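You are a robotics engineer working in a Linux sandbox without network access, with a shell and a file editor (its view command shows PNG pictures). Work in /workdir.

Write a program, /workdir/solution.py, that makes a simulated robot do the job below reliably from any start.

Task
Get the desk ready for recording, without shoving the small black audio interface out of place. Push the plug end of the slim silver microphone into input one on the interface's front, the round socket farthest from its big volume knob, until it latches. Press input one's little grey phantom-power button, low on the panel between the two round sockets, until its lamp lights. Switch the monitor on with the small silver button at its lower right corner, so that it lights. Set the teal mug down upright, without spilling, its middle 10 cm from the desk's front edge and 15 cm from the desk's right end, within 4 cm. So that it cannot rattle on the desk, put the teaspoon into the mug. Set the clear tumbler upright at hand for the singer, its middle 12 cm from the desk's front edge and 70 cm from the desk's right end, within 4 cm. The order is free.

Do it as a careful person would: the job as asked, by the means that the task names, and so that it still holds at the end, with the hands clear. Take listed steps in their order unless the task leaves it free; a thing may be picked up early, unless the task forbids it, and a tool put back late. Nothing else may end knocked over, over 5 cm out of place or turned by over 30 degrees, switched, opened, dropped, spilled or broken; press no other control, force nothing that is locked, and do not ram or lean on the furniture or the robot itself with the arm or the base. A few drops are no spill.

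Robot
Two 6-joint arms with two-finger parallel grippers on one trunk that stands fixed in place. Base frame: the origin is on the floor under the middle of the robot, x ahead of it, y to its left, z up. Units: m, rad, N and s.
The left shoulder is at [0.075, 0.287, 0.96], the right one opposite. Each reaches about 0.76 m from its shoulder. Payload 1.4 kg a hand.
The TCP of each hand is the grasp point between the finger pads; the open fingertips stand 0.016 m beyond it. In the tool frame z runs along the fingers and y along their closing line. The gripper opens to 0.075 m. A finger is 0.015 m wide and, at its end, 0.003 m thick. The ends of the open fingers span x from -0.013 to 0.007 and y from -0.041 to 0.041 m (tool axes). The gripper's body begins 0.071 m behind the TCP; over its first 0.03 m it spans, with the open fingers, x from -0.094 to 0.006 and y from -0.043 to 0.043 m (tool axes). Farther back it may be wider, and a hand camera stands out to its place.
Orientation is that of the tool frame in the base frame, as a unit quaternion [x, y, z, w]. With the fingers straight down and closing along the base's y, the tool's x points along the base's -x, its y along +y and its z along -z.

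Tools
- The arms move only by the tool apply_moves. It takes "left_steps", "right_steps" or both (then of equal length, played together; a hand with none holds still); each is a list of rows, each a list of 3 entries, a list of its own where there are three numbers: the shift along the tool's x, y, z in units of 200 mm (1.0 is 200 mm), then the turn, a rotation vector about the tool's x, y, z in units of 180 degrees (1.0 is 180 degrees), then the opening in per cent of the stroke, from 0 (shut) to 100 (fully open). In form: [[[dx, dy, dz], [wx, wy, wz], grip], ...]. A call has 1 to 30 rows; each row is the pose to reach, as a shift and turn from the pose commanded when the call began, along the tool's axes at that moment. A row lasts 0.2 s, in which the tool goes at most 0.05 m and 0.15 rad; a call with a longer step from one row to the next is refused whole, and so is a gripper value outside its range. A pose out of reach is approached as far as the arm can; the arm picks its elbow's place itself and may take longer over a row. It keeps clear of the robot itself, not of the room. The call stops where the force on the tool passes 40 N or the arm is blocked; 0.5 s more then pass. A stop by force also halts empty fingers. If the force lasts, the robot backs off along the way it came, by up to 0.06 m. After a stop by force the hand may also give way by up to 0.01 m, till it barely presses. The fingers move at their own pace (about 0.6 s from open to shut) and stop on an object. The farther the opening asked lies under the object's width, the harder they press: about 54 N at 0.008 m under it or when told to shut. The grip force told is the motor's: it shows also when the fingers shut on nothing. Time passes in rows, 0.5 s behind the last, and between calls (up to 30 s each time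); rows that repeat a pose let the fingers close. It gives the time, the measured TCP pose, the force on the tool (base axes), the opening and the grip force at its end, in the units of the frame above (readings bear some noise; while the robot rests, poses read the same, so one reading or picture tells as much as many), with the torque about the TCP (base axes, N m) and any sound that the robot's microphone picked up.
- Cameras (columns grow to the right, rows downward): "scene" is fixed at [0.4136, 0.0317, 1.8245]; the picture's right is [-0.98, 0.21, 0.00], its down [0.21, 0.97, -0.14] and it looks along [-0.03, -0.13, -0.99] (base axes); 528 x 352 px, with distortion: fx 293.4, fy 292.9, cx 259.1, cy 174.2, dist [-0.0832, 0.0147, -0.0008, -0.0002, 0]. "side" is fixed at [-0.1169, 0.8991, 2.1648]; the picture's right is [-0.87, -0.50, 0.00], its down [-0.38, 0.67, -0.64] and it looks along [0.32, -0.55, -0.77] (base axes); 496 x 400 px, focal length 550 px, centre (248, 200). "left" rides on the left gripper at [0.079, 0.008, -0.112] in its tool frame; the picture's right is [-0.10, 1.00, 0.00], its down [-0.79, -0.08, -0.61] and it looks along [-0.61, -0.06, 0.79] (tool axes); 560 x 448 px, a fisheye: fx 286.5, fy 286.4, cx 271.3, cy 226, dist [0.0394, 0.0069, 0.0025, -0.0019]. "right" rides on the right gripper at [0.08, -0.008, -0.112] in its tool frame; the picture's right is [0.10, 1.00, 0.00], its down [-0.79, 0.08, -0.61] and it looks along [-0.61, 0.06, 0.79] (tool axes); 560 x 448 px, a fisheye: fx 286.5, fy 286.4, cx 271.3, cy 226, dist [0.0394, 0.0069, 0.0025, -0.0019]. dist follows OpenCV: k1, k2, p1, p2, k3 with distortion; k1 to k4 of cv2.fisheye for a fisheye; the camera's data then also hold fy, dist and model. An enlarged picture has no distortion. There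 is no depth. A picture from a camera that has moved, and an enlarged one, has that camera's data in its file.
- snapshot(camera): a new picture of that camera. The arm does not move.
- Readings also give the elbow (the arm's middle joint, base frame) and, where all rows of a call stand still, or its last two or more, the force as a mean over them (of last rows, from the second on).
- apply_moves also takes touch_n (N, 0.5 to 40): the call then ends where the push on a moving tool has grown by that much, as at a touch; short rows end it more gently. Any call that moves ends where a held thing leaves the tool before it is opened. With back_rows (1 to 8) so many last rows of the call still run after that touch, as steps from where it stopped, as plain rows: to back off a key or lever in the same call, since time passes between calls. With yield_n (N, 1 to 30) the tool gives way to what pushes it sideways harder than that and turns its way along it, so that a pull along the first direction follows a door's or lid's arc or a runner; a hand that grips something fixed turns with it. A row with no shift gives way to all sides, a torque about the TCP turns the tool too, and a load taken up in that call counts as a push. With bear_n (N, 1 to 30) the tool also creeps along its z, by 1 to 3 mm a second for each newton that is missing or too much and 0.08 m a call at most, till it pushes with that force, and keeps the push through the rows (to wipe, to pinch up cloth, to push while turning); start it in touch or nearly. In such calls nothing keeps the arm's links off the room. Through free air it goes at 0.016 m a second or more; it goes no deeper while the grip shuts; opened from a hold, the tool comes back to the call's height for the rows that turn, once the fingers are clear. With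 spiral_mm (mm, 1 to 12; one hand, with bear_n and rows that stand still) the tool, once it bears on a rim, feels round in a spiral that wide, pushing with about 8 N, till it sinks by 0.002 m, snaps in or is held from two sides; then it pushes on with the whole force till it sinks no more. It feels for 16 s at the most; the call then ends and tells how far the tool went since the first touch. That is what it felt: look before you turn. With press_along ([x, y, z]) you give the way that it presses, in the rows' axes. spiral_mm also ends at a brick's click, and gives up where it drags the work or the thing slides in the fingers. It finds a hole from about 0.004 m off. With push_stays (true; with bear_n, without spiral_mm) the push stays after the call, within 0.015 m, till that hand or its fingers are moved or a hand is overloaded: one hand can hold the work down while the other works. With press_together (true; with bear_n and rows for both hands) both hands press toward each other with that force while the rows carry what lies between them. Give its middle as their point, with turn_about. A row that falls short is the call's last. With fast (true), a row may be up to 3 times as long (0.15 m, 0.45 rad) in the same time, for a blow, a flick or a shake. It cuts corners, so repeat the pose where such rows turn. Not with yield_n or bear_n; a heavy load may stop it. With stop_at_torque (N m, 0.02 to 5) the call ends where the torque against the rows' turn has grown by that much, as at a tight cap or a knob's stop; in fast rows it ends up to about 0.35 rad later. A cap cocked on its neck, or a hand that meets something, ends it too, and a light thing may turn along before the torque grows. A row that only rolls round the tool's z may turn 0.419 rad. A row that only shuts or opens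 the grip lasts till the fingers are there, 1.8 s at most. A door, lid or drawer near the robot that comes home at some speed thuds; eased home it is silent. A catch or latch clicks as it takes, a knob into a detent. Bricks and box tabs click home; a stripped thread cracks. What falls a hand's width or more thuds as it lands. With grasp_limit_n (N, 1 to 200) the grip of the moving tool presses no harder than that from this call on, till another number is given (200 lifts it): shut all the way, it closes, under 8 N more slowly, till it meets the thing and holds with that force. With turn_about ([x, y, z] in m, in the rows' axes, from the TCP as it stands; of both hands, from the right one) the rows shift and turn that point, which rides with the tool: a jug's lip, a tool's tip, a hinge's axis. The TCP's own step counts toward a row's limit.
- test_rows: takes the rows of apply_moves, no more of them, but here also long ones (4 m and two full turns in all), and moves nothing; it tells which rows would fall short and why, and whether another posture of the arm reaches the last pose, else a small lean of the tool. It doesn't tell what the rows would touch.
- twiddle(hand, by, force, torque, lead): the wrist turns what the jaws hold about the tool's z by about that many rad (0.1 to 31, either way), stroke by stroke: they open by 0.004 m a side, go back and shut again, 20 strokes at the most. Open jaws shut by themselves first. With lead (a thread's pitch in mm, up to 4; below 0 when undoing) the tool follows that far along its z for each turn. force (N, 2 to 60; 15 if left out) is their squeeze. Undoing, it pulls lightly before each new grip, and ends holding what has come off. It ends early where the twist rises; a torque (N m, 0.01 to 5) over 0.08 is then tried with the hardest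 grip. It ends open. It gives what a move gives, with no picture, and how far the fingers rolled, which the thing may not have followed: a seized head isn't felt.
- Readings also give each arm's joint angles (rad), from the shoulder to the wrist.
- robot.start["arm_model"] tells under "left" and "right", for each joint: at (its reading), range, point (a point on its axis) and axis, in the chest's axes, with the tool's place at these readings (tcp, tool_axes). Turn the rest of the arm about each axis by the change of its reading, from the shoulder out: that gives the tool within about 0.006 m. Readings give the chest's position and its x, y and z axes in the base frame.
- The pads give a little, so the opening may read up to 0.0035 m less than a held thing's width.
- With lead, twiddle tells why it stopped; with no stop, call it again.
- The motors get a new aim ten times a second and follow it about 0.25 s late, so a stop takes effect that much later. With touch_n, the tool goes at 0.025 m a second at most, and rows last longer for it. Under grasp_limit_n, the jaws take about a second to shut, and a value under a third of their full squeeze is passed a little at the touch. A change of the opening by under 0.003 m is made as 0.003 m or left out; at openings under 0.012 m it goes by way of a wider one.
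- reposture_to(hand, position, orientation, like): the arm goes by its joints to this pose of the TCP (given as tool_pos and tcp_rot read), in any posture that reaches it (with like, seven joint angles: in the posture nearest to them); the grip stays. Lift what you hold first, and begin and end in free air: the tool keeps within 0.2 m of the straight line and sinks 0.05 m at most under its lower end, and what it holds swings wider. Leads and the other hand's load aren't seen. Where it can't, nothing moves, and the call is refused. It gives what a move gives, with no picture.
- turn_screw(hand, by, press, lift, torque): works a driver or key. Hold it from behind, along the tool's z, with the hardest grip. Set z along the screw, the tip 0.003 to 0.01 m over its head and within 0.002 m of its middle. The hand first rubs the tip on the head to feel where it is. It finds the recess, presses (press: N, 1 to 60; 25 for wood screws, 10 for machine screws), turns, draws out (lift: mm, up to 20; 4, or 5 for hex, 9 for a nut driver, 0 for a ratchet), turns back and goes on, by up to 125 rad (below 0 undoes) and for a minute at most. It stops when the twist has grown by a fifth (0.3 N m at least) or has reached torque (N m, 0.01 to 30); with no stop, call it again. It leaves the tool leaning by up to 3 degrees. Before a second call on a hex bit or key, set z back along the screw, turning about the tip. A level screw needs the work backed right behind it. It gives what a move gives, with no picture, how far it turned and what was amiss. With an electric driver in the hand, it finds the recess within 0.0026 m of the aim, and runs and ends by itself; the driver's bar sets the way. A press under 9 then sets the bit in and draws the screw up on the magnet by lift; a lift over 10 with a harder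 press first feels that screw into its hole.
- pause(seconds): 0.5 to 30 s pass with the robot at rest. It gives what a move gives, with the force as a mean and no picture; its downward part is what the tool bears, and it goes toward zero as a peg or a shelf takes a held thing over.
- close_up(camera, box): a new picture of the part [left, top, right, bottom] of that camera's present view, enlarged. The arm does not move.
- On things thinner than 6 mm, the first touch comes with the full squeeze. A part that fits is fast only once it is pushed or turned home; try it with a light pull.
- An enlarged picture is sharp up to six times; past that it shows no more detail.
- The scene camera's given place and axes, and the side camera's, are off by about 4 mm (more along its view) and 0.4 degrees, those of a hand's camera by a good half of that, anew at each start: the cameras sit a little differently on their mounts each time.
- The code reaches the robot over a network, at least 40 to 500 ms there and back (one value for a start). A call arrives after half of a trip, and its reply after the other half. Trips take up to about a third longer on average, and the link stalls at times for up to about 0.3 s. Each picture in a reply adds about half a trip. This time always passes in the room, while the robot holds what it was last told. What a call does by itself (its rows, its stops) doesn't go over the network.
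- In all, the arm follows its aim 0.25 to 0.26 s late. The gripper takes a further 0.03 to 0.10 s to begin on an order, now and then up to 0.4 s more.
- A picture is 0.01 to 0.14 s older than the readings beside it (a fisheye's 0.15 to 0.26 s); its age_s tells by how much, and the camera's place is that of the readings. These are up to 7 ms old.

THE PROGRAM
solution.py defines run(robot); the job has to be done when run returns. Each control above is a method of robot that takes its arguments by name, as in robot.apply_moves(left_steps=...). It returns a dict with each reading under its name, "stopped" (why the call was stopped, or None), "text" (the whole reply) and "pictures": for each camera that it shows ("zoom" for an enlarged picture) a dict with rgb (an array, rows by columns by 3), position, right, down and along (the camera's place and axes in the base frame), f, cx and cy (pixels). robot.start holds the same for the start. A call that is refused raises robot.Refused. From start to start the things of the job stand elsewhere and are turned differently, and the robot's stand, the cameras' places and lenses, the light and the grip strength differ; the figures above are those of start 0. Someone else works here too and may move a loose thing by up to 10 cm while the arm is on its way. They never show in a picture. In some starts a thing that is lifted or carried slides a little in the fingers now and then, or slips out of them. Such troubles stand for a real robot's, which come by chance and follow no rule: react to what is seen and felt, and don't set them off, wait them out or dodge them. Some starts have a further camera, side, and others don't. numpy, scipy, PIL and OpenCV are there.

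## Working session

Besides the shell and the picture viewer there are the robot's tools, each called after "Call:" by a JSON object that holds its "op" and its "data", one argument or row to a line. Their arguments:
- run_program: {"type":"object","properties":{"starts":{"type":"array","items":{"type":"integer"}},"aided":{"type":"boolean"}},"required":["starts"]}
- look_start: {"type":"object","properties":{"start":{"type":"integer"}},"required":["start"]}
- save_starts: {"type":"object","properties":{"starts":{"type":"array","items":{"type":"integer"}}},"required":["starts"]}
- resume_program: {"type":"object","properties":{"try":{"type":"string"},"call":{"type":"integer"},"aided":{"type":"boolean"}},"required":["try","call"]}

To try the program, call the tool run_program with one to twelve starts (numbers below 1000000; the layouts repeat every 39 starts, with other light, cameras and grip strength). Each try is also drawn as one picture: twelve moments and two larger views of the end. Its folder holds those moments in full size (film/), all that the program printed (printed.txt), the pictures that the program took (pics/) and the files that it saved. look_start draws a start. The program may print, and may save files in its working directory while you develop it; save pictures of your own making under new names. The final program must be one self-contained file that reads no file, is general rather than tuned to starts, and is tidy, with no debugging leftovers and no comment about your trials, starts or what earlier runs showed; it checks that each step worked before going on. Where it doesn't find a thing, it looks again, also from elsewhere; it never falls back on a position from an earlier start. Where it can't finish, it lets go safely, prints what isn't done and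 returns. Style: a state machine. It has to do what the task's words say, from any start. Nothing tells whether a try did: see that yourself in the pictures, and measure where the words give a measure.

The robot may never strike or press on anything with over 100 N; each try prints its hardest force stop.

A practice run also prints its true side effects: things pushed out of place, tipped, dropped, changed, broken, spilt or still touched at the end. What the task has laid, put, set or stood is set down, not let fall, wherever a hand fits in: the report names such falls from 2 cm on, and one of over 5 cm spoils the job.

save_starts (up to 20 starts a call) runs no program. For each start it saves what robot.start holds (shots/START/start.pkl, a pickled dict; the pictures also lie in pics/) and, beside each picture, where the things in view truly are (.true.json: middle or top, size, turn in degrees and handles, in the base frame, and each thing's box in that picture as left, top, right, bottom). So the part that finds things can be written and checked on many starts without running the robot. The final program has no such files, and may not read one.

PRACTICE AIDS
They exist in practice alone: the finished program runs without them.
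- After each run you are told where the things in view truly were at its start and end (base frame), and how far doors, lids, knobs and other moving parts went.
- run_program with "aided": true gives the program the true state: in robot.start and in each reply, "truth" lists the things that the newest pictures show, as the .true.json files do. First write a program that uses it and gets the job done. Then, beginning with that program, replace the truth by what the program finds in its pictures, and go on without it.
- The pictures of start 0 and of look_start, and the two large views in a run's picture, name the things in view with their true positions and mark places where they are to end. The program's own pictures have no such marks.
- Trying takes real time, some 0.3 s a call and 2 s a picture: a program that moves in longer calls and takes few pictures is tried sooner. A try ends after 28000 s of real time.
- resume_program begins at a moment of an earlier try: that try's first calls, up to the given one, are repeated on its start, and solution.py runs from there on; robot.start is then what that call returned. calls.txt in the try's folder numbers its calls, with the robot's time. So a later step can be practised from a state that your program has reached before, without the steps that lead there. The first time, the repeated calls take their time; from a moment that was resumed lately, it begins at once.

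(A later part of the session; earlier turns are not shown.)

```bash
cd /workdir && ls && wc -l src/* dev/* tools/* && cat tools/mk.sh && cat src/10_geometry.py src/20_arm.py
```

```text
__pycache__
dev
pics
runs
shots
solution.py
src
start0
tools
view
     144 src/10_geometry.py
     302 src/20_arm.py
     175 src/30_faces.py
      37 src/32_fingers.py
      80 src/34_outlines.py
     265 src/36_things.py
      44 src/40_desk.py
     249 src/50_loose.py
   41859 dev/V.pkl
   41866 dev/V2.pkl
      23 dev/a2.py
      12 dev/a3.py
      16 dev/a4.py
      12 dev/a5.py
      19 dev/aims.py
      86 dev/c1.py
     135 dev/core.py
      18 dev/e1.py
      42 dev/e10.py
      24 dev/e11.py
      47 dev/e12.py
      72 dev/e13.py
      14 dev/e14.py
      25 dev/e15.py
      16 dev/e16.py
       8 dev/e17.py
      23 dev/e2.py
      30 dev/e3.py
      37 dev/e4.py
      28 dev/e5.py
      19 dev/e6.py
      66 dev/e7.py
      35 dev/e8.py
      19 dev/e9.py
      59 dev/env.py
      23 dev/f1.py
       6 dev/f2.py
       9 dev/f3.py
      12 dev/f4.py
      18 dev/ft.py
      10 dev/ft2.py
      16 dev/ft3.py
      17 dev/jl.py
      21 dev/lay.py
      28 dev/logger.py
       7 dev/m1.py
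      19 dev/mon.py
      11 dev/mt.py
       9 dev/o1.py
      15 dev/o2.py
       1 dev/p0.pkl
      18 dev/p1.py
      25 dev/pan0.py
      52 dev/pan1.py
      61 dev/pan2.py
      11 dev/pm.py
      14 dev/pt.py
      19 dev/reach.py
      17 dev/reach2.py
       9 dev/s1.py
       9 dev/s2.py
       9 dev/s3.py
       8 dev/t.py
       6 tools/camsumm.py
       3 tools/mk.sh
      10 tools/mont.py
      15 tools/summ.py
      12 tools/tags.py
   86426 total
#!/bin/bash
# mk.sh dev/eN.py : builds an exploration solution.py
cd /workdir; cat src/[1-4]*.py dev/logger.py dev/c1.py "$@" > solution.py; python3 -m py_compile solution.py
import re

import cv2
import numpy as np
from scipy.optimize import least_squares
from scipy.spatial.transform import Rotation

# ---------------------------------------------------------------- geometry

EX, EY, EZ = np.eye(3)
DEGREE = np.pi / 180
DESK_HEIGHT = 0.728


def unit(v):
    v = np.asarray(v, float)
    return v / np.maximum(np.linalg.norm(v, axis=-1, keepdims=True), 1e-12)


def turn(vector):
    """Rotation matrix of a rotation vector."""
    return cv2.Rodrigues(np.asarray(vector, float))[0]


def turn_of(matrix):
    """Rotation vector of a rotation matrix."""
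    return Rotation.from_matrix(matrix).as_rotvec()


def squared_up(matrix):
    u, _, vt = np.linalg.svd(matrix)
    return u @ vt


def heading(angle):
    return np.array([np.cos(angle), np.sin(angle), 0.0])


def bearing(v):
    return float(np.arctan2(v[1], v[0]))


def wrap(angle):
    return (angle + np.pi) % (2 * np.pi) - np.pi


def flat_distance(a, b):
    return float(np.hypot(a[0] - b[0], a[1] - b[1]))


def tool_turn(yaw, pitch, roll=0.0):
    """Fingers down, leant forward by pitch, swung by yaw and rolled about their length."""
    return turn(EZ * yaw) @ turn(-EY * pitch) @ np.diag([-1.0, 1.0, -1.0]) @ turn(EZ * roll)


class Pose:
    """A rigid transform: place p and axes R (as columns)."""

    def __init__(self, p, R):
        self.p, self.R = np.array(p, float), np.array(R, float)

    def __call__(self, points):
        return np.asarray(points, float) @ self.R.T + self.p

    def __matmul__(self, other):
        return Pose(self(other.p), self.R @ other.R)

    def inverse(self):
        return Pose(-self.p @ self.R, self.R.T)

    def shifted(self, shift):
        return Pose(self.p + shift, self.R)

    def nudged(self, change):
        """Shifted by change[:3] and turned about its own origin by change[3:], in outer axes."""
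        return Pose(self.p + change[:3], turn(change[3:]) @ self.R)

    def toward(self, other, share):
        swing = turn_of(other.R @ self.R.T)
        return self.nudged(np.r_[other.p - self.p, swing] * share)

    def gap(self, other):
        """Distance and angle to another pose."""
        return np.linalg.norm(other.p - self.p), np.linalg.norm(turn_of(other.R @ self.R.T))


class Picture:
    """A picture with its camera; place, if given, replaces the camera's stated place."""

    def __init__(self, data, place=None):
        axes = squared_up(np.array([data["right"], data["down"], data["along"]], float).T)
        self.pose = Pose(data["position"] if place is None else place, axes)
        self.rgb = np.ascontiguousarray(data["rgb"])
        self.size = np.array(self.rgb.shape[1::-1])
        self.focal = np.array([data["f"], data.get("fy", data["f"])], float)
        self.centre = np.array([data["cx"], data["cy"]], float) - 0.5
        self.model, self.dist = data.get("model"), data.get("dist")

    def _distort(self, q):
        if self.model == "fisheye":
            r = np.hypot(q[..., 0], q[..., 1]) + 1e-12
            t = np.arctan2(r, q[..., 2])
            bend = np.polyval(np.r_[self.dist[::-1], 1.0], np.minimum(t * t, 2.0))
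            return q[..., :2] * (t * bend / r)[..., None]
        xy = q[..., :2] / np.maximum(q[..., 2:], 1e-3)
        if self.model is None:
            return xy
        k1, k2, p1, p2, k3 = self.dist
        x, y = xy[..., 0], xy[..., 1]
        r2 = np.minimum(x * x + y * y, 2.0)
        gain = 1 + r2 * (k1 + r2 * (k2 + r2 * k3))
        return np.stack([x * gain + 2 * p1 * x * y + p2 * (r2 + 2 * x * x),
                         y * gain + 2 * p2 * x * y + p1 * (r2 + 2 * y * y)], -1)

    def pixel(self, points):
        q = (np.asarray(points, float) - self.pose.p) @ self.pose.R
        return self._distort(q) * self.focal + self.centre

    def ray(self, pixels):
        want = (np.asarray(pixels, float) - self.centre) / self.focal
        guess = want.copy()
        for _ in range(12):
            r = np.linalg.norm(guess, axis=-1, keepdims=True)
            if self.model == "fisheye":
                q = np.concatenate([guess * np.sinc(r / np.pi), np.cos(r)], -1)
            else:
                q = np.concatenate([guess, np.ones_like(r)], -1)
            guess = guess + want - self._distort(q)
        return unit(q) @ self.pose.R.T

    def on_plane(self, pixels, point, normal=EZ):
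        rays = self.ray(pixels)
        return self.pose.p + rays * (np.dot(point - self.pose.p, normal) / (rays @ normal))[..., None]

    def holds(self, pixels, margin=1.0):
        return np.all((pixels >= margin) & (pixels <= self.size - 1 - margin), axis=-1)

    def sample(self, pixels, image=None):
        """The picture's values, or another layer's, at a 2-D array of pixels."""
        pixels = np.asarray(pixels, np.float32)
        return cv2.remap(self.rgb if image is None else image, pixels[..., 0], pixels[..., 1],
                         cv2.INTER_LINEAR, borderMode=cv2.BORDER_REPLICATE)




# ---------------------------------------------------------------- arms

JOINTS = [0, 1, 3, 4, 5, 6]
STIFFNESS = np.array([80.0, 80.0, 80.0, 10.0, 10.0, 10.0])       # N m / rad
FRICTION_LAG = np.array([3.0, 13.0, 8.0, 6.0, 6.0, 4.0]) * 1e-3  # rad a sliding joint trails by
STROKE = 0.075
ROW_TIME = 0.2
TRAVEL_HEIGHT = DESK_HEIGHT + 0.15                # over all that stands on the desk's front part
TIP = np.array([0.0, 0.0, 0.016])                 # middle of the shut fingers' ends, in tool axes

# Points on the outside of one finger (y from its inner face) and of the rest of the hand, in tool axes.
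BLADE = np.array([[5, 3, 16], [-5, 3, 16], [5, 5, 3], [-16, 5, 3], [5, 8, -9], [-28, 8, -9], [5, 15, -33],
                  [-22, 15, -33], [-50, 10, -33], [5, 30, -65], [-30, 30, -65], [-70, 10, -50], [-94, 10, -65]]) / 1000
HOUSING = np.array([[x, side * y, z] for side in (-1, 1) for x, y, z in (
    (10, 43, -75), (-44, 43, -75), (-97, 43, -75), (10, 15, -75), (-97, 15, -75), (-98, 20, -120),
    (30, 8, -130), (55, 8, -130), (78, 20, -130), (90, 20, -115), (104, 20, -133),
    (-14, 20, -160), (-76, 20, -160), (-5, 40, -210), (-105, 40, -200), (-44, 62, -200))]) / 1000


class Setback(Exception):
    """A step did not work out; the state machine decides what comes next."""


def hand_shape(opening):
    finger = BLADE + [0, opening / 2, 0]
    return np.vstack([finger, finger * [1, -1, 1], HOUSING])


class Chain:
    """Forward and inverse kinematics of one arm."""

    def __init__(self, model, chest):
        self.rest = np.array(model["at"])[JOINTS]
        self.low, self.high = np.array(model["range"])[JOINTS].T
        self.points = chest(np.array(model["point"])[JOINTS])
        self.axes = unit(np.array(model["axis"])[JOINTS]) @ chest.R.T
        self.tool = chest @ Pose(model["tcp"], squared_up(np.array(model["tool_axes"]).T))
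        self.base = self.points[0]

    def links(self, q):
        """The tool's pose, and a point on and the direction of each joint's axis."""
        R, t, points, axes = np.eye(3), np.zeros(3), [], []
        for point, axis, angle in zip(self.points, self.axes, q - self.rest):
            points.append(R @ point + t)
            axes.append(R @ axis)
            R = R @ turn(axis * angle)
            t = points[-1] - R @ point
        return Pose(t, R) @ self.tool, np.array(points), np.array(axes)

    def forward(self, q):
        return self.links(q)[0]

    def give(self, q, force, at):
        """How far the joints' aims must lead for the tool to push with force at a point."""
        _, points, axes = self.links(q)
        return np.cross(axes, at - points) @ force / STIFFNESS

    def nearest(self, pose, seed=None, margin=0.0, lever=0.2):
        """The joint angles that come nearest to a pose, and by how much they miss it; lever (m) weighs the turn."""
        if seed is None:
            swing = (bearing(pose.p - self.base) - bearing(self.tool.p - self.base)) * self.axes[0, 2]
            seed = np.array([self.rest[0] + swing, 0.6, 1.5, 0.5, 1.57, 0.0])
        low, high = self.low + margin, self.high - margin
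        q = np.clip(seed, low, high)
        for _ in range(40):
            tool, points, axes = self.links(q)
            miss = np.r_[pose.p - tool.p, lever * turn_of(pose.R @ tool.R.T)]
            jac = np.vstack([np.cross(axes, tool.p - points).T, lever * axes.T])
            for _ in range(2):
                step = np.linalg.solve(jac.T @ jac + 1e-5 * np.eye(6), jac.T @ miss)
                jac[:, ((q <= low) & (step < 0)) | ((q >= high) & (step > 0))] = 0
            if np.abs(step).max() < 2e-5:
                break
            q = np.clip(q + step * min(1.0, 0.4 / np.abs(step).max()), low, high)
        return q, np.linalg.norm(miss)

    def solve(self, pose, seed=None, margin=0.0):
        """Joint angles for a pose, or None where the arm cannot take it."""
        q, miss = self.nearest(pose, seed, margin)
        return q if miss < 0.001 else None


class Arm:
    """One arm. It keeps track of the commanded pose, which the soft joints trail."""

    def __init__(self, rig, side):
        self.rig, self.side = rig, side
        self.sign = 1.0 if side == "left" else -1.0
        start = rig.reply
        chest = Pose(start["chest position"], squared_up(np.array(start["chest axes"]).T))
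        self.chain = Chain(start["arm_model"][side], chest)
        self.aim = self.pose
        self.opening = self.width
        self.sliding = np.zeros(6)          # the way each joint last slid
        self.mount = self.pose.inverse() @ Picture(start["pictures"][side]).pose
        self.rest_pose = Pose([0.0, self.sign * 0.62, 1.0], tool_turn(self.sign * 120 * DEGREE, 0))

    def reading(self, name):
        return self.rig.reply[f"{self.side}_{name}"]

    @property
    def pose(self):
        return Pose(self.reading("tool_pos"), Rotation.from_quat(self.reading("tcp_rot")).as_matrix())

    @property
    def width(self):
        return float(self.reading("gripper_width"))

    @property
    def joints(self):
        read = np.array(self.reading("joint angles"))[JOINTS]
        solved = self.chain.solve(self.pose, read)
        return read if solved is None or np.abs(solved - read).max() > 0.02 else solved

    def outward(self, point):
        """The direction from the shoulder to a point, as an angle."""
        return bearing(point - self.chain.base)

    def reaches(self, *poses):
        """Whether the arm can take all these poses with some room left in every joint."""
        q = None
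        for pose in poses:
            q = self.chain.solve(pose, q, margin=0.07)
            if q is None:
                return False
        return True

    def solve(self, pose, seed=None):
        q = self.chain.solve(pose, self.joints if seed is None else seed)
        if q is None:
            q = self.chain.solve(pose)
        if q is None:
            raise Setback(f"the {self.side} arm cannot reach {np.round(pose.p, 2)}")
        return q

    def aimed_joints(self):
        return self.chain.nearest(self.aim, self.joints)[0]

    def lead(self):
        """How far the joints' aims lie ahead of the joints."""
        return self.aimed_joints() - self.joints

    def play(self, poses, **options):
        """Command one pose a row."""
        before = self.joints
        for first in range(0, len(poses), 30):
            chunk = poses[first:first + 30]
            back = self.aim.inverse()
            grip = float(np.clip(100 * self.opening / STROKE, 0, 100))
            rows = [[(step.p / 0.2).tolist(), (turn_of(step.R) / np.pi).tolist(), grip]
                    for step in (back @ pose for pose in chunk)]
            reply = self.rig.call("apply_moves", **{f"{self.side}_steps": rows}, **options)
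            short = re.search(r"out of reach.*?row (\d+)", reply["text"])
            self.aim = self.pose if reply["stopped"] else chunk[int(short[1]) - 1 if short else -1]
            if reply["stopped"] or short:
                self.sliding = np.zeros(6)
                raise Setback(f"the {self.side} arm stopped early: {reply['stopped'] or 'out of reach'}")
        moved = self.joints - before
        self.sliding = np.where(np.abs(moved) > 0.003, np.sign(moved), self.sliding)

    def glide(self, *path, speed=0.15, spin=0.55, rest=0):
        """Straight lines from the commanded pose through these, easing in and out."""
        path = [self.aim, *path]
        times = [max(d / speed, a / spin) for d, a in (u.gap(v) for u, v in zip(path, path[1:]))]
        clock = np.r_[0.0, np.cumsum(np.maximum(times, 1e-6))]
        ramp = 2 if clock[-1] > 3 * ROW_TIME else 0
        pace = np.convolve(np.ones(int(np.ceil(clock[-1] / ROW_TIME))), np.ones(ramp + 1))
        poses = []
        for place in np.interp(np.cumsum(pace) / pace.sum() * clock[-1], clock, np.arange(len(path))):
            i = min(int(place), len(path) - 2)
            poses.append(path[i].toward(path[i + 1], place - i))
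        self.play(poses + poses[-1:] * rest)

    def joint_path(self, start, end):
        count = int(np.abs(end - start).max() / 0.08) + 1
        inner = self.chain.low + 0.003, self.chain.high - 0.003
        return [self.chain.forward(np.clip(start + (end - start) * (i + 1) / count, *inner)) for i in range(count)]

    def aim_joints(self, q, **pace):
        self.glide(*self.joint_path(self.aimed_joints(), q), **pace)

    def column(self, q, rise):
        """Joint angles on the way straight up; the wrist gives where it cannot keep its turn."""
        start, way = self.chain.forward(q), [q]
        for height in np.linspace(0, rise, int(rise / 0.02) + 2)[1:]:
            way.append(self.chain.nearest(start.shifted(height * EZ), way[-1], margin=0.01, lever=0.04)[0])
        return way

    def travel(self, goal, load=np.zeros((0, 3)), speed=0.22):
        """Straight up, across above the things on the desk, and straight down; load is points in tool axes."""
        shape = np.vstack([hand_shape(self.opening), load])
        ends = self.aimed_joints(), self.solve(goal, self.chain.nearest(goal)[0])
        rises = [TRAVEL_HEIGHT - self.chain.forward(q)(shape)[:, 2].min() for q in ends]
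        for extra in np.arange(0, 0.13, 0.03):
            up, down = (self.column(q, max(rise + extra, 0)) for q, rise in zip(ends, rises))
            across = self.joint_path(up[-1], down[-1])
            if min(pose(shape)[:, 2].min() for pose in across) > TRAVEL_HEIGHT - 0.01:
                break
        if rises[0] + extra > 0:
            self.glide(*map(self.chain.forward, up), speed=min(speed, 0.15))
        self.glide(*across, speed=speed)
        self.glide(*map(self.chain.forward, down[::-1]), speed=min(speed, 0.15), rest=1)

    def follow(self, path, **pace):
        """Take the hand itself along a path: the present lead, which bears any load, is kept."""
        q, lead, aims = self.joints, self.lead(), []
        for pose in path:
            q = self.solve(pose, q)
            aims.append(self.chain.forward(np.clip(q + lead, self.chain.low + 0.003, self.chain.high - 0.003)))
        self.glide(*aims, **pace)

    def step_to(self, pose, speed=0.05, spin=0.4):
        """A short, exact move: the present lead is kept, and friction is allowed for."""
        q = self.joints
        target = self.solve(pose, q)
        way = np.where(np.abs(target - q) > 0.002, np.sign(target - q), self.sliding)
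        aim = target + self.lead() + (way - self.sliding) * FRICTION_LAG
        aim = np.clip(aim, self.chain.low + 0.003, self.chain.high - 0.003)
        self.glide(self.chain.forward(aim), speed=speed, spin=spin, rest=1)
        self.sliding = way

    def run_up(self, pose, back, lead):
        """Come to a pose from so far back with all joints sliding, so that friction errs the same each time."""
        q = self.solve(pose)
        way = q - self.solve(pose.shifted(back), q)
        way = np.sign(way) * np.maximum(np.abs(way), 0.012 + 2 * FRICTION_LAG)
        self.glide(self.chain.forward(q + lead - way), speed=0.06, rest=1)
        self.play([self.chain.forward(q + lead - way * max(1 - row / 7, 0)) for row in range(1, 9)])

    def lean(self, q, force, at, speed=0.04):
        """Aim the joints past q, so that the tool pushes with force at a point."""
        self.aim_joints(q + self.chain.give(self.joints, force, at), speed=speed, spin=0.25, rest=2)

    def touch_down(self, depth, step=0.003):
        """Sink until the hand stays behind its command, as it does on something solid. Gives the free lead."""
        start, height, lead = self.aim, self.pose.p[2], self.lead()
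        for sunk in np.arange(step, depth + step, step):
            self.glide(start.shifted(-sunk * EZ), speed=0.03, rest=1)
            if self.pose.p[2] - (height - sunk) > 0.004:
                return lead
        raise Setback(f"the {self.side} hand felt nothing under it")

    def grip(self, opening, **options):
        self.opening = opening
        self.play([self.aim] * 2, **options)

    def park(self):
        """Wait beside the desk, out of the cameras' way, with the commanded pose known anew."""
        if self.aim.gap(self.rest_pose)[0] > 0.001:
            self.opening = max(self.opening, 0.02)
            self.travel(self.rest_pose)
            self.settle_at(self.rest_pose)

    def settle_at(self, pose):
        orientation = Rotation.from_matrix(pose.R).as_quat()
        self.rig.call("reposture_to", hand=self.side, position=pose.p.tolist(), orientation=orientation.tolist())
        self.aim = pose


class Rig:
    """The robot: its last readings, what it has heard, both arms and the cameras."""

    def __init__(self, robot):
        self.robot, self.reply, self.heard = robot, robot.start, ""
        self.left, self.right = Arm(self, "left"), Arm(self, "right")
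        self.arms = {"left": self.left, "right": self.right}

    def call(self, name, **arguments):
        try:
            reply = getattr(self.robot, name)(**arguments)
        except self.robot.Refused as refusal:
            raise Setback(f"{name} was refused: {refusal}") from None
        if "left_tool_pos" in reply:
            self.reply = reply
        self.heard += f"{reply.get('heard', '')} "
        return reply

    def lens(self, camera):
        """A camera as it stands now, for working out where things will show."""
        lens = Picture(self.robot.start["pictures"][camera])
        if camera in self.arms:
            lens.pose = self.arms[camera].pose @ self.arms[camera].mount
        return lens

    def _picture(self, camera, data):
        return Picture(data, self.lens(camera).pose.p if camera in self.arms else None)

    def snapshot(self, camera):
        return self._picture(camera, self.call("snapshot", camera=camera)["pictures"][camera])

    def close_up(self, camera, points, radius=0.0):
        """An enlarged picture that takes in these points and so much room around them."""
        lens = self.lens(camera)
        around = np.vstack([lens.pose.R.T[:2], -lens.pose.R.T[:2]]) * radius
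        pixels = lens.pixel(np.reshape(points, (-1, 1, 3)) + around).reshape(-1, 2)
        low, high = np.maximum(pixels.min(0), 0), np.minimum(pixels.max(0), lens.size)
        if np.any(high - low < 8):
            raise Setback(f"the {camera} camera does not cover {np.round(np.mean(np.atleast_2d(points), 0), 2)}")
        box = [int(v) for v in np.r_[np.floor(low), np.ceil(high)]]
        return self._picture(camera, self.call("close_up", camera=camera, box=box)["pictures"]["zoom"])
```

```bash
cd /workdir && cat src/40_desk.py src/50_loose.py dev/logger.py dev/c1.py
```

```text
# ---------------------------------------------------------------- the desk

GOALS = {MUG: (0.10, 0.15), TUMBLER: (0.12, 0.70)}        # from the front edge and the right end
NEAR_ENOUGH = 0.022


class Desk:
    """Where the desk's corner and the things on it were last seen."""

    def __init__(self):
        self.corner, self.places = None, {}

    def goal(self, vessel):
        return self.corner([*GOALS[vessel], vessel.level])

    def spoon_in_mug(self):
        return SPOON in self.places and self.places[SPOON].p[2] > DESK_HEIGHT + 0.04

    def margin(self, points):
        """How far the outermost of these points lies inside the desk's edges."""
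        return float(self.corner.inverse()(np.atleast_2d(points))[:, :2].min())

    def clearance(self, points, without=(), radii=0.0):
        """The least distance from these points to the things on the desk."""
        least = 1.0
        for thing, pose in self.places.items():
            if thing not in without:
                offsets = np.atleast_2d(points)[:, None] - pose(thing.posts[:, :3])
                beside = np.hypot(offsets[..., 0], offsets[..., 1]) - thing.posts[:, 3] - np.reshape(radii, (-1, 1))
                over = offsets[..., 2]
                outside = np.hypot(np.maximum(beside, 0), np.maximum(over, 0))
                least = min(least, np.min(outside + np.minimum(np.maximum(beside, over), 0)))
        return float(least)

    def room(self, thing, pose, without=()):
        """The least distance from a thing at a pose to the others."""
        feet = pose(thing.posts[:, :3] * [1, 1, 0] - thing.level * EZ)
        return self.clearance(feet, (thing, *without), thing.posts[:, 3])

    def hand_room(self, pose, opening, without=()):
        """The least distance from a hand to the things, and from its housing to the desk."""
        return min(self.clearance(pose(hand_shape(opening)), without), pose(HOUSING)[:, 2].min() - DESK_HEIGHT - 0.005)


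# ---------------------------------------------------------------- handling loose things

PINCH_OPENING = 0.026


def upright(pose, thing):
    """The pose of a thing that rests on the desk, without its tilt and height errors."""
    return level_pose(*pose.p[:2], thing.level, bearing(pose.R[:, 0]))


def look_at(rig, arm, thing, pose, reach=0.035):
    """A resting thing's pose as the arm's own camera and readings have it."""
    picture = rig.close_up(arm.side, pose(thing.posts[:, :3]), reach + thing.posts[:, 3].max())
    return thing.find([picture], (Pose(pose.p, np.eye(3)), (reach, reach)), slack=1)


def look_in_hand(rig, arm, thing, grip):
    """Where a held thing sits in the tool's axes; grip is where it sat before."""
    guess = arm.pose @ grip
    picture = rig.close_up(arm.side, guess(thing.posts[:, :3]), 0.012 + thing.posts[:, 3].max())
    pose, share = thing.held(picture, guess)
    print("held", thing.name, round(share, 2), (guess.inverse()(pose.p) * 1e3).round(1), np.degrees(turn_of(guess.R.T @ pose.R)).round(0), arm.width)
    if share < thing.least_held_share:
        raise Setback(f"{thing.name} is not in the hand")
    return arm.pose.inverse() @ pose


def low_way(desk, arm, thing, grip, start, end, without=()):
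    """The lowest straight way for the hand that takes a held thing from one pose to another, or None."""
    count = int(max(start.gap(end)[0] / 0.02, start.gap(end)[1] / 0.1)) + 2
    for height in (0.02, 0.035, 0.06, 0.09, 0.12):
        poses = [start.toward(end, share).shifted(height * EZ) for share in np.linspace(0, 1, count)]
        hands = [pose @ grip.inverse() for pose in poses]
        if all(desk.room(thing, pose, without) > 0.008 and desk.hand_room(hand, 0.02, (thing, *without)) > 0.008
               for pose, hand in zip(poses, hands)) and arm.reaches(*hands):
            return hands
    return None


# The mug and the tumbler are pinched by their walls.

def rim_grips(desk, arm, vessel, pose):
    """Tool poses in the vessel's axes that pinch its wall, the handiest first."""
    natural, options = arm.outward(pose.p) - bearing(pose.R[:, 0]), []
    for swing in np.arange(-75, 76, 15):
        for pitch in (22, 10, 34, 0, 45):
            for side in (-1, 1):
                R = tool_turn(natural + swing * DEGREE, pitch * DEGREE)
                tool = Pose(side * vessel.wall * R[:, 1] - vessel.pinch * EZ - R @ TIP, R)
                room = desk.hand_room(pose @ tool, PINCH_OPENING, (vessel,))
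                if vessel is MUG:
                    room = min(room, 0.04 * (abs(bearing(side * R[:, 1])) - 45 * DEGREE))
                if room > 0.005:
                    options.append((abs(swing) + 1.5 * abs(pitch - 22) + 3000 * max(0.025 - room, 0), tool))
    return [tool for _, tool in sorted(options, key=lambda option: option[0])]


def plan_vessel(desk, arm, vessel, spot):
    """A grip by which the arm can take a vessel to a spot, and the turn that it gets on the way; or None."""
    start = desk.places[vessel]
    riders = (SPOON,) if vessel is MUG and desk.spoon_in_mug() else ()
    for tool in rim_grips(desk, arm, vessel, start):
        if not arm.reaches(start @ tool, (start @ tool).shifted(0.06 * EZ)):
            continue
        for spin in (0.0, -0.4, 0.4, -0.8, 0.8):
            end = Pose(spot, turn(EZ * spin) @ start.R)
            if (desk.room(vessel, end, riders) > 0.005 and arm.reaches(end @ tool)
                    and desk.hand_room(end @ tool, PINCH_OPENING, (vessel, *riders)) > 0.008
                    and low_way(desk, arm, vessel, tool.inverse(), start, end, riders)):
                return tool, spin, riders
    return None


def move_vessel(rig, desk, arm, vessel, spot):
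    plan = plan_vessel(desk, arm, vessel, spot)
    if plan is None:
        raise Setback(f"there is no way to take {vessel.name} to its place")
    tool, spin, riders = plan
    known = desk.places[vessel]
    arm.opening = STROKE
    arm.travel((known @ tool).shifted(0.09 * EZ))
    seen = look_at(rig, arm, vessel, known)
    arm.opening = PINCH_OPENING
    arm.step_to(Pose(seen.p, known.R) @ tool.shifted(0.045 * EZ), speed=0.08)
    seen = Pose(look_at(rig, arm, vessel, seen, 0.012).p, known.R)
    arm.step_to(seen @ tool.shifted((vessel.pinch + 0.008) * EZ))
    arm.step_to(seen @ tool, speed=0.03)
    print("pinch", ((seen @ tool).inverse()(arm.pose.p) * 1e3).round(1), (seen.p - known.p).round(3))
    free_lead = arm.lead()
    arm.grip(0.0, grasp_limit_n=45)
    grip = tool.inverse()
    start = arm.pose @ grip
    drift = np.clip(seen.p - known.p, -0.008, 0.008)
    end = Pose([*(spot + drift)[:2], start.p[2]], turn(EZ * spin) @ start.R)
    way = low_way(desk, arm, vessel, grip, start, end, riders)
    try:
        if way is None:
            raise Setback(f"the way for {vessel.name} is not free")
        arm.lean(arm.joints + free_lead, vessel.weight * EZ, start.p - 0.05 * EZ, speed=0.03)
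        print("lean", ((arm.pose @ grip).p - start.p) * 1e3, arm.width)
        for _ in range(2):
            arm.step_to(way[0], speed=0.03)
            print("lift", ((arm.pose @ grip).p - start.p) * 1e3)
        look_in_hand(rig, arm, vessel, grip)
        arm.follow(way, speed=0.07, spin=0.25, rest=1)
        look_in_hand(rig, arm, vessel, grip)
    finally:
        here = arm.pose @ grip
        down = Pose([*here.p[:2], start.p[2]], turn(EZ * (bearing(here.R[:, 0]) - bearing(start.R[:, 0]))) @ start.R)
        arm.follow([(down @ tool).shifted(0.004 * EZ)], speed=0.025)
        arm.aim_joints(arm.solve((down @ tool).shifted(-0.003 * EZ)) + free_lead, speed=0.02, rest=1)
        print("down", ((arm.pose @ grip).p - down.p) * 1e3)
        arm.grip(PINCH_OPENING)
        arm.glide(arm.aim.shifted((vessel.pinch + 0.025) * EZ), speed=0.05)


# The teaspoon is pinched across its handle.

SPOON_SLOPE = 66 * DEGREE


def handle_grip(along, yaw, pitch, lean):
    """The tool's pose in the spoon's axes, with the fingers' ends on the desk astride the handle."""
    R = turn(EX * lean * DEGREE) @ tool_turn(yaw, pitch * DEGREE)
    tool = Pose(SPOON.spine(along) - R @ TIP, R)
    return tool.shifted(R[:, 2] * -(tool(hand_shape(PINCH_OPENING))[:, 2].min() + SPOON.level) / R[2, 2])


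def can_pinch(desk, arm, spoon, tool):
    pose = spoon @ tool
    return (desk.margin(pose(hand_shape(PINCH_OPENING)[np.r_[0:2, len(BLADE):len(BLADE) + 2]])) > 0.012
            and desk.hand_room(pose, PINCH_OPENING, (SPOON,)) > 0.012 and arm.reaches(pose, pose.shifted(0.05 * EZ)))


def dipping_grip(desk, arm, spoon):
    """A grip near the handle's end, with the bowl on the camera's side, so that it can be hung into the mug."""
    for pitch in (-15, -8, 0, 6):
        for along in (-0.038, -0.031):
            tool = handle_grip(along, np.pi, pitch, 0)
            if can_pinch(desk, arm, spoon, tool):
                return tool
    return None


def plan_turning(rig, desk):
    """An arm, a grip at the spoon's middle and a place from which the spoon can be dipped; or None."""
    spoon = desk.places[SPOON]
    spots = [desk.corner @ Pose([x, y, SPOON.level], turn(EZ * yaw)) for x in (0.06, 0.09, 0.12, 0.15)
             for y in np.arange(0.10, 0.56, 0.05) for yaw in np.radians(np.arange(0, 360, 20))]

    def awkwardness(spot):
        return (flat_distance(spot.p, spoon.p) + 0.03 * spoon.gap(spot)[1]
                + 0.1 * max(abs(wrap(bearing(-spot.R[:, 0]) - rig.right.outward(spot.p))) - 1.0, 0))

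    spots = [spot for spot in spots if desk.margin(spot(SPOON.posts[:, :3])) > 0.025 and desk.room(SPOON, spot) > 0.035]
    spots = (spot for spot in sorted(spots, key=awkwardness) if dipping_grip(desk, rig.right, spot))
    spots = [spot for spot, _ in zip(spots, range(40))]
    tilts = sorted(((pitch, lean) for pitch in (0, -12, 12, 24, 36) for lean in (0, -9, 9, -18, 18)),
                   key=lambda tilt: abs(tilt[0]) + 2.5 * abs(tilt[1]))
    for arm in (rig.right, rig.left):
        for pitch, lean in tilts:
            for along in (-0.012, 0.004, -0.028):
                for yaw in (0.0, np.pi):
                    tool = handle_grip(along, yaw, pitch, lean)
                    if can_pinch(desk, arm, spoon, tool):
                        for spot in spots:
                            if can_pinch(desk, arm, spot, tool):
                                return arm, tool, spot
    return None


def pick_spoon(rig, desk, arm, tool):
    """Pinch the spoon and lift it a little. Gives its pose in the tool's axes."""
    known = desk.places[SPOON]
    arm.opening = STROKE
    arm.travel((known @ tool).shifted(0.07 * EZ))
    seen = look_at(rig, arm, SPOON, known)
    if abs(wrap(bearing(seen.R[:, 0]) - bearing(known.R[:, 0]))) > 0.25:
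        raise Setback("the teaspoon has been moved")
    arm.step_to((upright(seen, SPOON) @ tool).shifted((seen.p[2] - known.p[2] + 0.035) * EZ), speed=0.08)
    seen = look_at(rig, arm, SPOON, seen, 0.012)
    handle = seen(SPOON.spine(tool(TIP)[0]))
    level = upright(seen, SPOON)
    level = level.shifted(handle - level(SPOON.spine(tool(TIP)[0])))
    arm.opening = PINCH_OPENING
    arm.step_to((level @ tool).shifted(0.016 * EZ))
    arm.step_to((level @ tool).shifted(0.008 * EZ))
    free_lead = arm.touch_down(0.024)
    print("touch", ((arm.pose.p - (level @ tool).p) @ level.R * 1e3).round(1), (seen.p - known.p).round(3))
    arm.lean(arm.joints + free_lead, -0.5 * EZ, arm.pose(TIP))
    arm.grip(0.0, grasp_limit_n=45)
    grip = tool.inverse()
    arm.glide(arm.aim.shifted(0.03 * EZ), speed=0.04, rest=1)
    return look_in_hand(rig, arm, SPOON, grip)


def lay_spoon(arm, pose):
    """Lower the hand from above a pose until the fingers touch the desk, and let go."""
    arm.step_to(pose.shifted(0.014 * EZ))
    free_lead = arm.touch_down(0.03)
    arm.lean(arm.joints + free_lead, 0 * EZ, arm.pose(TIP))
    arm.grip(0.018)
    arm.glide(arm.aim.shifted(0.04 * EZ), speed=0.05)


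def turn_spoon(rig, desk, arm, tool, spot):
    grip = pick_spoon(rig, desk, arm, tool)
    way = low_way(desk, arm, SPOON, tool.inverse(), desk.places[SPOON], spot)
    if way:
        arm.glide(*way, speed=0.1, rest=1)
    else:
        arm.travel((spot @ tool).shifted(0.03 * EZ), grip(SPOON.posts[:, :3]), speed=0.12)
    lay_spoon(arm, spot @ tool)


def dipped(mug, away):
    """The spoon's pose with its bowl just over the mug's bottom and its handle sloping up and away."""
    R = turn(EZ * (away + np.pi)) @ turn(EY * SPOON_SLOPE)
    return Pose(mug.p - 0.015 * heading(away) - (MUG.depth - 0.003) * EZ - R @ SPOON.spine(0.07), R)


def dip_spoon(rig, desk, arm, tool):
    known = desk.places[MUG]
    grip = pick_spoon(rig, desk, arm, tool)
    ways = (arm.outward(known.p) + swing * DEGREE for swing in (0, -15, 15, -30, 30, -45, 45))

    def hand(mug, rise=0.0, back=0.0):
        return (dipped(mug, away) @ grip.inverse()).shifted(rise * EZ - back * heading(away))

    for away in ways:
        if arm.reaches(hand(known), hand(known, 0.11), hand(known, 0.11, 0.09)):
            break
    arm.travel(hand(known, 0.11, 0.09), grip(SPOON.posts[:, :3]), speed=0.15)
    seen = look_at(rig, arm, MUG, known)
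    grip = look_in_hand(rig, arm, SPOON, grip)
    arm.step_to(hand(seen, 0.105), speed=0.08)
    arm.step_to(hand(seen, 0.06))
    rig.snapshot(arm.side)
    arm.step_to(hand(seen, 0.02))
    print("mug", (look_at(rig, arm, MUG, seen, 0.012).p - seen.p).round(4))
    arm.step_to(hand(seen), speed=0.02)
    print("dip", (arm.pose.p - hand(seen).p).round(4))
    rig.snapshot(arm.side)
    arm.grip(0.022)
    rig.snapshot(arm.side)
    arm.glide(arm.aim.shifted(-0.04 * arm.aim.R[:, 2] + 0.02 * EZ), speed=0.05)
    rig.snapshot(arm.side)
import pickle
class _Logged:
    def __init__(s,robot): s._r=robot; s.start=robot.start; s.Refused=robot.Refused; s.log=[('start',{},robot.start)]; s.n=0
    def __getattr__(s,name):
        f=getattr(s._r,name)
        def g(**k):
            r=f(**k); s.n+=1; s.log.append((name,k,r)); return r
        return g
def truth(r): return {t['name']:t for t in r.get('truth',[])}
np.set_printoptions(precision=4, suppress=True, linewidth=200)
D=np.radians
def run(robot):
    lr=_Logged(robot)
    try: main(lr)
    finally: pickle.dump(lr.log,open('log.pkl','wb'))
def true_panel(T):
    g=T['audio interface']; a=heading(np.radians(g['yaw'])); R=turn(a*np.radians(g['tilt']-90))@np.c_[a,EZ,np.cross(a,EZ)]
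    return Pose(np.array(g['centre'])-R@[0.0895,0.0005,-0.0645],R)
def true_bezel(T):
    o=np.array(T['desk front']['top'])-[0.385,0.25,0.728]
    return Pose(o+[0.722,0.135,0.868],turn(-EZ*0.195)@np.c_[-EY,EZ,-EX])
def swing(arm,pose,**k):
    arm.glide(*arm.joint_path(arm.solve(arm.aim),arm.solve(pose)),speed=0.22,**k)
def resync(rig):
    for a in (rig.left,rig.right):
        rig.call('reposture_to',hand=a.side,position=a.pose.p.tolist(),orientation=Rotation.from_matrix(a.pose.R).as_quat().tolist()); a.aim=a.pose
def true_mic(T):
    return Pose(np.array(T['condenser microphone']['centre'])+[0.08,0,0],np.c_[EZ,EY,-EX])
def heard(rig): return rig.reply.get('heard','')
def calibrate(rig,arm):
    pic=rig.close_up(arm.side,arm.pose([[0.005,-0.04,0.013],[0.005,0.04,0.013]]),0.016)
    o=camera_offset(pic,arm.pose,arm.width); print(arm.side,'cam',None if o is None else o*1e3)
    if o is not None: arm.mount=arm.mount.shifted(o)
def lean(arm,q,force,at,speed=0.04,**k):
    aim=np.clip(q+arm.chain.give(arm.joints,force,at),arm.chain.low,arm.chain.high)
    return arm.run(arm.joint_path(arm.solve(arm.aim),aim),speed,spin=0.25,rest=2,**k)
def box(rig,robot):
    rig.snapshot('scene'); t=truth(robot.log[-1][2]).get('audio interface'); return t and (t['centre'],t['yaw'],t['tilt'])
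def hold(rig,P,N,robot):
    R=rig.right; R.opening=0
    spot=P([0.03,0.0215,-0.05])
    for pitch in range(30,60,5):
        Rm=tool_turn(D(62),D(pitch)); p=Pose(spot-Rm@TIP,Rm)
        if R.chain.solve(p.shifted([0.01,0.01,0.03]),margin=0.05) is not None: break
    swing(R,p.shifted([0,0,0.12])); R.glide(p.shifted([0,0,0.035]),speed=0.08); R.glide(p.shifted([0,0,0.02]),speed=0.03,rest=2)
    f0=R.force; a0=R.aim; z0=R.pose.p[2]; lead=R.lead()
    for i in range(1,12):
        R.run([a0.shifted([0,0,-0.004*i])],0.03,rest=1)
        if R.pose.p[2]-(z0-0.004*i)>0.004: break
    print('touch',((R.pose(TIP)-spot)*1e3).round(1),R.force-f0)
    for f in (2,3,4,6,9,14,N):
        st=lean(R,R.joints+lead,-f*EZ,R.pose(TIP)); print(f,st,((R.pose(TIP)-spot)*1e3).round(1),R.force-f0)
    print(box(rig,robot)); return lead
def approach(arm,pose,back,lead=None,rows=3,**k):
    q=arm.solve(pose); way=q-arm.solve(pose.shifted(back),q); way=np.sign(way)*np.maximum(np.abs(way),0.012+2*FRICTION_LAG)
    aim=q+(arm.lead() if lead is None else lead); F=arm.chain.forward
    arm.run([F(aim-way)],0.06,rest=1); arm.play([F(aim-way*(1-(i+1)/rows)) for i in range(rows)]+[F(aim)],**k)
    return (arm.pose.p-pose.p)*1e3
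def which(robot):
    import glob,json
    p=np.array(robot.start['pictures']['scene']['position'])
    for s in range(39):
        q=np.array(json.load(open(glob.glob(f'/workdir/shots/{s}/pics/*scene.json')[0]))['position'])
        if np.abs(p-q).max()<2e-3: return s
def touch_top(R,spot,yaw,pitches):
    R.opening=0
    for pitch in pitches:
        Rm=tool_turn(D(yaw),D(pitch)); p=Pose(spot-Rm@TIP,Rm)
        if R.chain.solve(p.shifted([0.01,0.01,0.03]),margin=0.05) is not None: break
    swing(R,p.shifted([0,0,0.10])); R.glide(p.shifted([0,0,0.035]),speed=0.08); R.glide(p.shifted([0,0,0.02]),speed=0.03,rest=2)
    a0=R.aim; z0=R.pose.p[2]; lead=R.lead()
    for i in range(1,12):
        R.run([a0.shifted([0,0,-0.004*i])],0.03,rest=1)
        if R.pose.p[2]-(z0-0.004*i)>0.004: break
    return lead
def settle(rig,P,robot):
    R=rig.right; lead=touch_top(R,P([0.13,0.0215,-0.02]),35,range(25,60,5)); way=-P.R[:,0]; z0=R.pose(TIP)[2]
    for d,f in [(2,0),(6,0),(6,2),(6,3),(6,4),(6,4),(6,5),(6,5)]:
        lean(R,R.joints+lead,-d*EZ+f*way,R.pose(TIP))
        if R.pose(TIP)[2]<z0-0.008: break
    lean(R,R.joints+lead,0*EZ,R.pose(TIP)); R.glide(R.aim.shifted([0,0,0.05]),speed=0.05); print('settled',box(rig,robot))
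    return true_panel(truth(robot.log[-1][2]))
def resumed(robot,*parts):
    Lg=[]
    for run,call in zip(parts[::2],parts[1::2]): Lg+=pickle.load(open(f'/workdir/runs/{run}/log.pkl','rb'))[1 if Lg else 0:call+1]
    call=len(Lg); now=robot.start; robot.start=Lg[0][2]; rig=Rig(robot); T={}
    for n,k,r in Lg[1:call+1]:
        if 'left_tool_pos' in r: rig.reply=r
        T.update(truth(r))
        for s,a in rig.arms.items():
            if n=='reposture_to' and k['hand']==s: a.aim=Pose(k['position'],Rotation.from_quat(k['orientation']).as_matrix())
            if n=='apply_moves' and s+'_steps' in k:
                row=k[s+'_steps'][-1]; a.opening=row[2]/100*STROKE
                a.aim=a.pose if r['stopped'] else a.aim@Pose(np.array(row[0])*0.2,turn(np.array(row[1])*np.pi))
            if r.get('tag')=='cal' and k['camera']==s:
                o=camera_offset(rig._picture(s,r['pictures']['zoom']),a.pose,a.width)
                if o is not None: a.mount=a.mount.shifted(o)
    if 'left_tool_pos' in now: rig.reply=now
    return rig,T
seat=lambda P,gap: P@Pose([0,0,gap],np.c_[EY,-EX,EZ])
H0=Pose([-0.0446,0.0005,0.0407],squared_up(np.array([[-0.5672,-0.0972,0.8178],[-0.182,0.9832,-0.0094],[-0.8032,-0.1542,-0.5754]])))
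def measure(rig,P,H,play=0.03,first=False):
    L,R,robot=rig.left,rig.right,rig.robot
    pic=rig.close_up('left',np.r_[P([[0.095,0,0],[-0.02,0.02,0]]),(L.pose@H)([[0,0,0.11]])],0.012); robot.log[-1][2]['tag']='ins'
    P=PANEL.find(pic,P,reach=20,spread=0.07,play=play)
    M,sh=trace(pic,L.pose@H,mic_edges,[0.004,0.003,0.004,0.02,0.04,0.2],[0.005,0.003,0.0015,0.001,0.001]) if first else trace(pic,L.pose@H,mic_edges,[0.002,0.001,0.002,0.01,0.02,0.1],[0.002,0.001,0.001]); d=seat(P,0).inverse()@M
    t=truth(robot.log[-1][2]).get('audio interface',{})
    print(len(robot.log)-1,(d.p*1e3).round(1),np.degrees(turn_of(d.R)).round(0),round(sh,2),(L.force@P.R).round(0),R.force.round(0),t.get('centre'),t.get('yaw'),heard(rig))
    return P,L.pose.inverse()@M,d
def told(rig): print(rig.reply['time'],[l for l in rig.reply['text'].split('\n') if not any(w in l for w in ('time:','_tool_pos','_tcp_rot','_moment','_gripper','_joint','_elbow','chest','allow a turn','right_'))])
def inhand(rig,H):
    L=rig.left; pic=rig.close_up('left',(L.pose@H)([[0,0,0.0],[0,0,0.12]]),0.03); rig.robot.log[-1][2]['tag']='mic'
    fits=[trace(pic,L.pose@H@Pose([0,0,z],np.eye(3)),mic_edges,[0.002,0.003,0.004,0.02,0.04,0.2],[0.004,0.002,0.001,0.001]) for z in (-0.006,-0.003,0,0.003,0.006)]
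    M,sh=max(fits,key=lambda f:f[1]); print('inhand',[(round(f[1],2),((L.pose@H).inverse()(f[0].p)*1e3).round(1).tolist()) for f in fits]); return L.pose.inverse()@M
```

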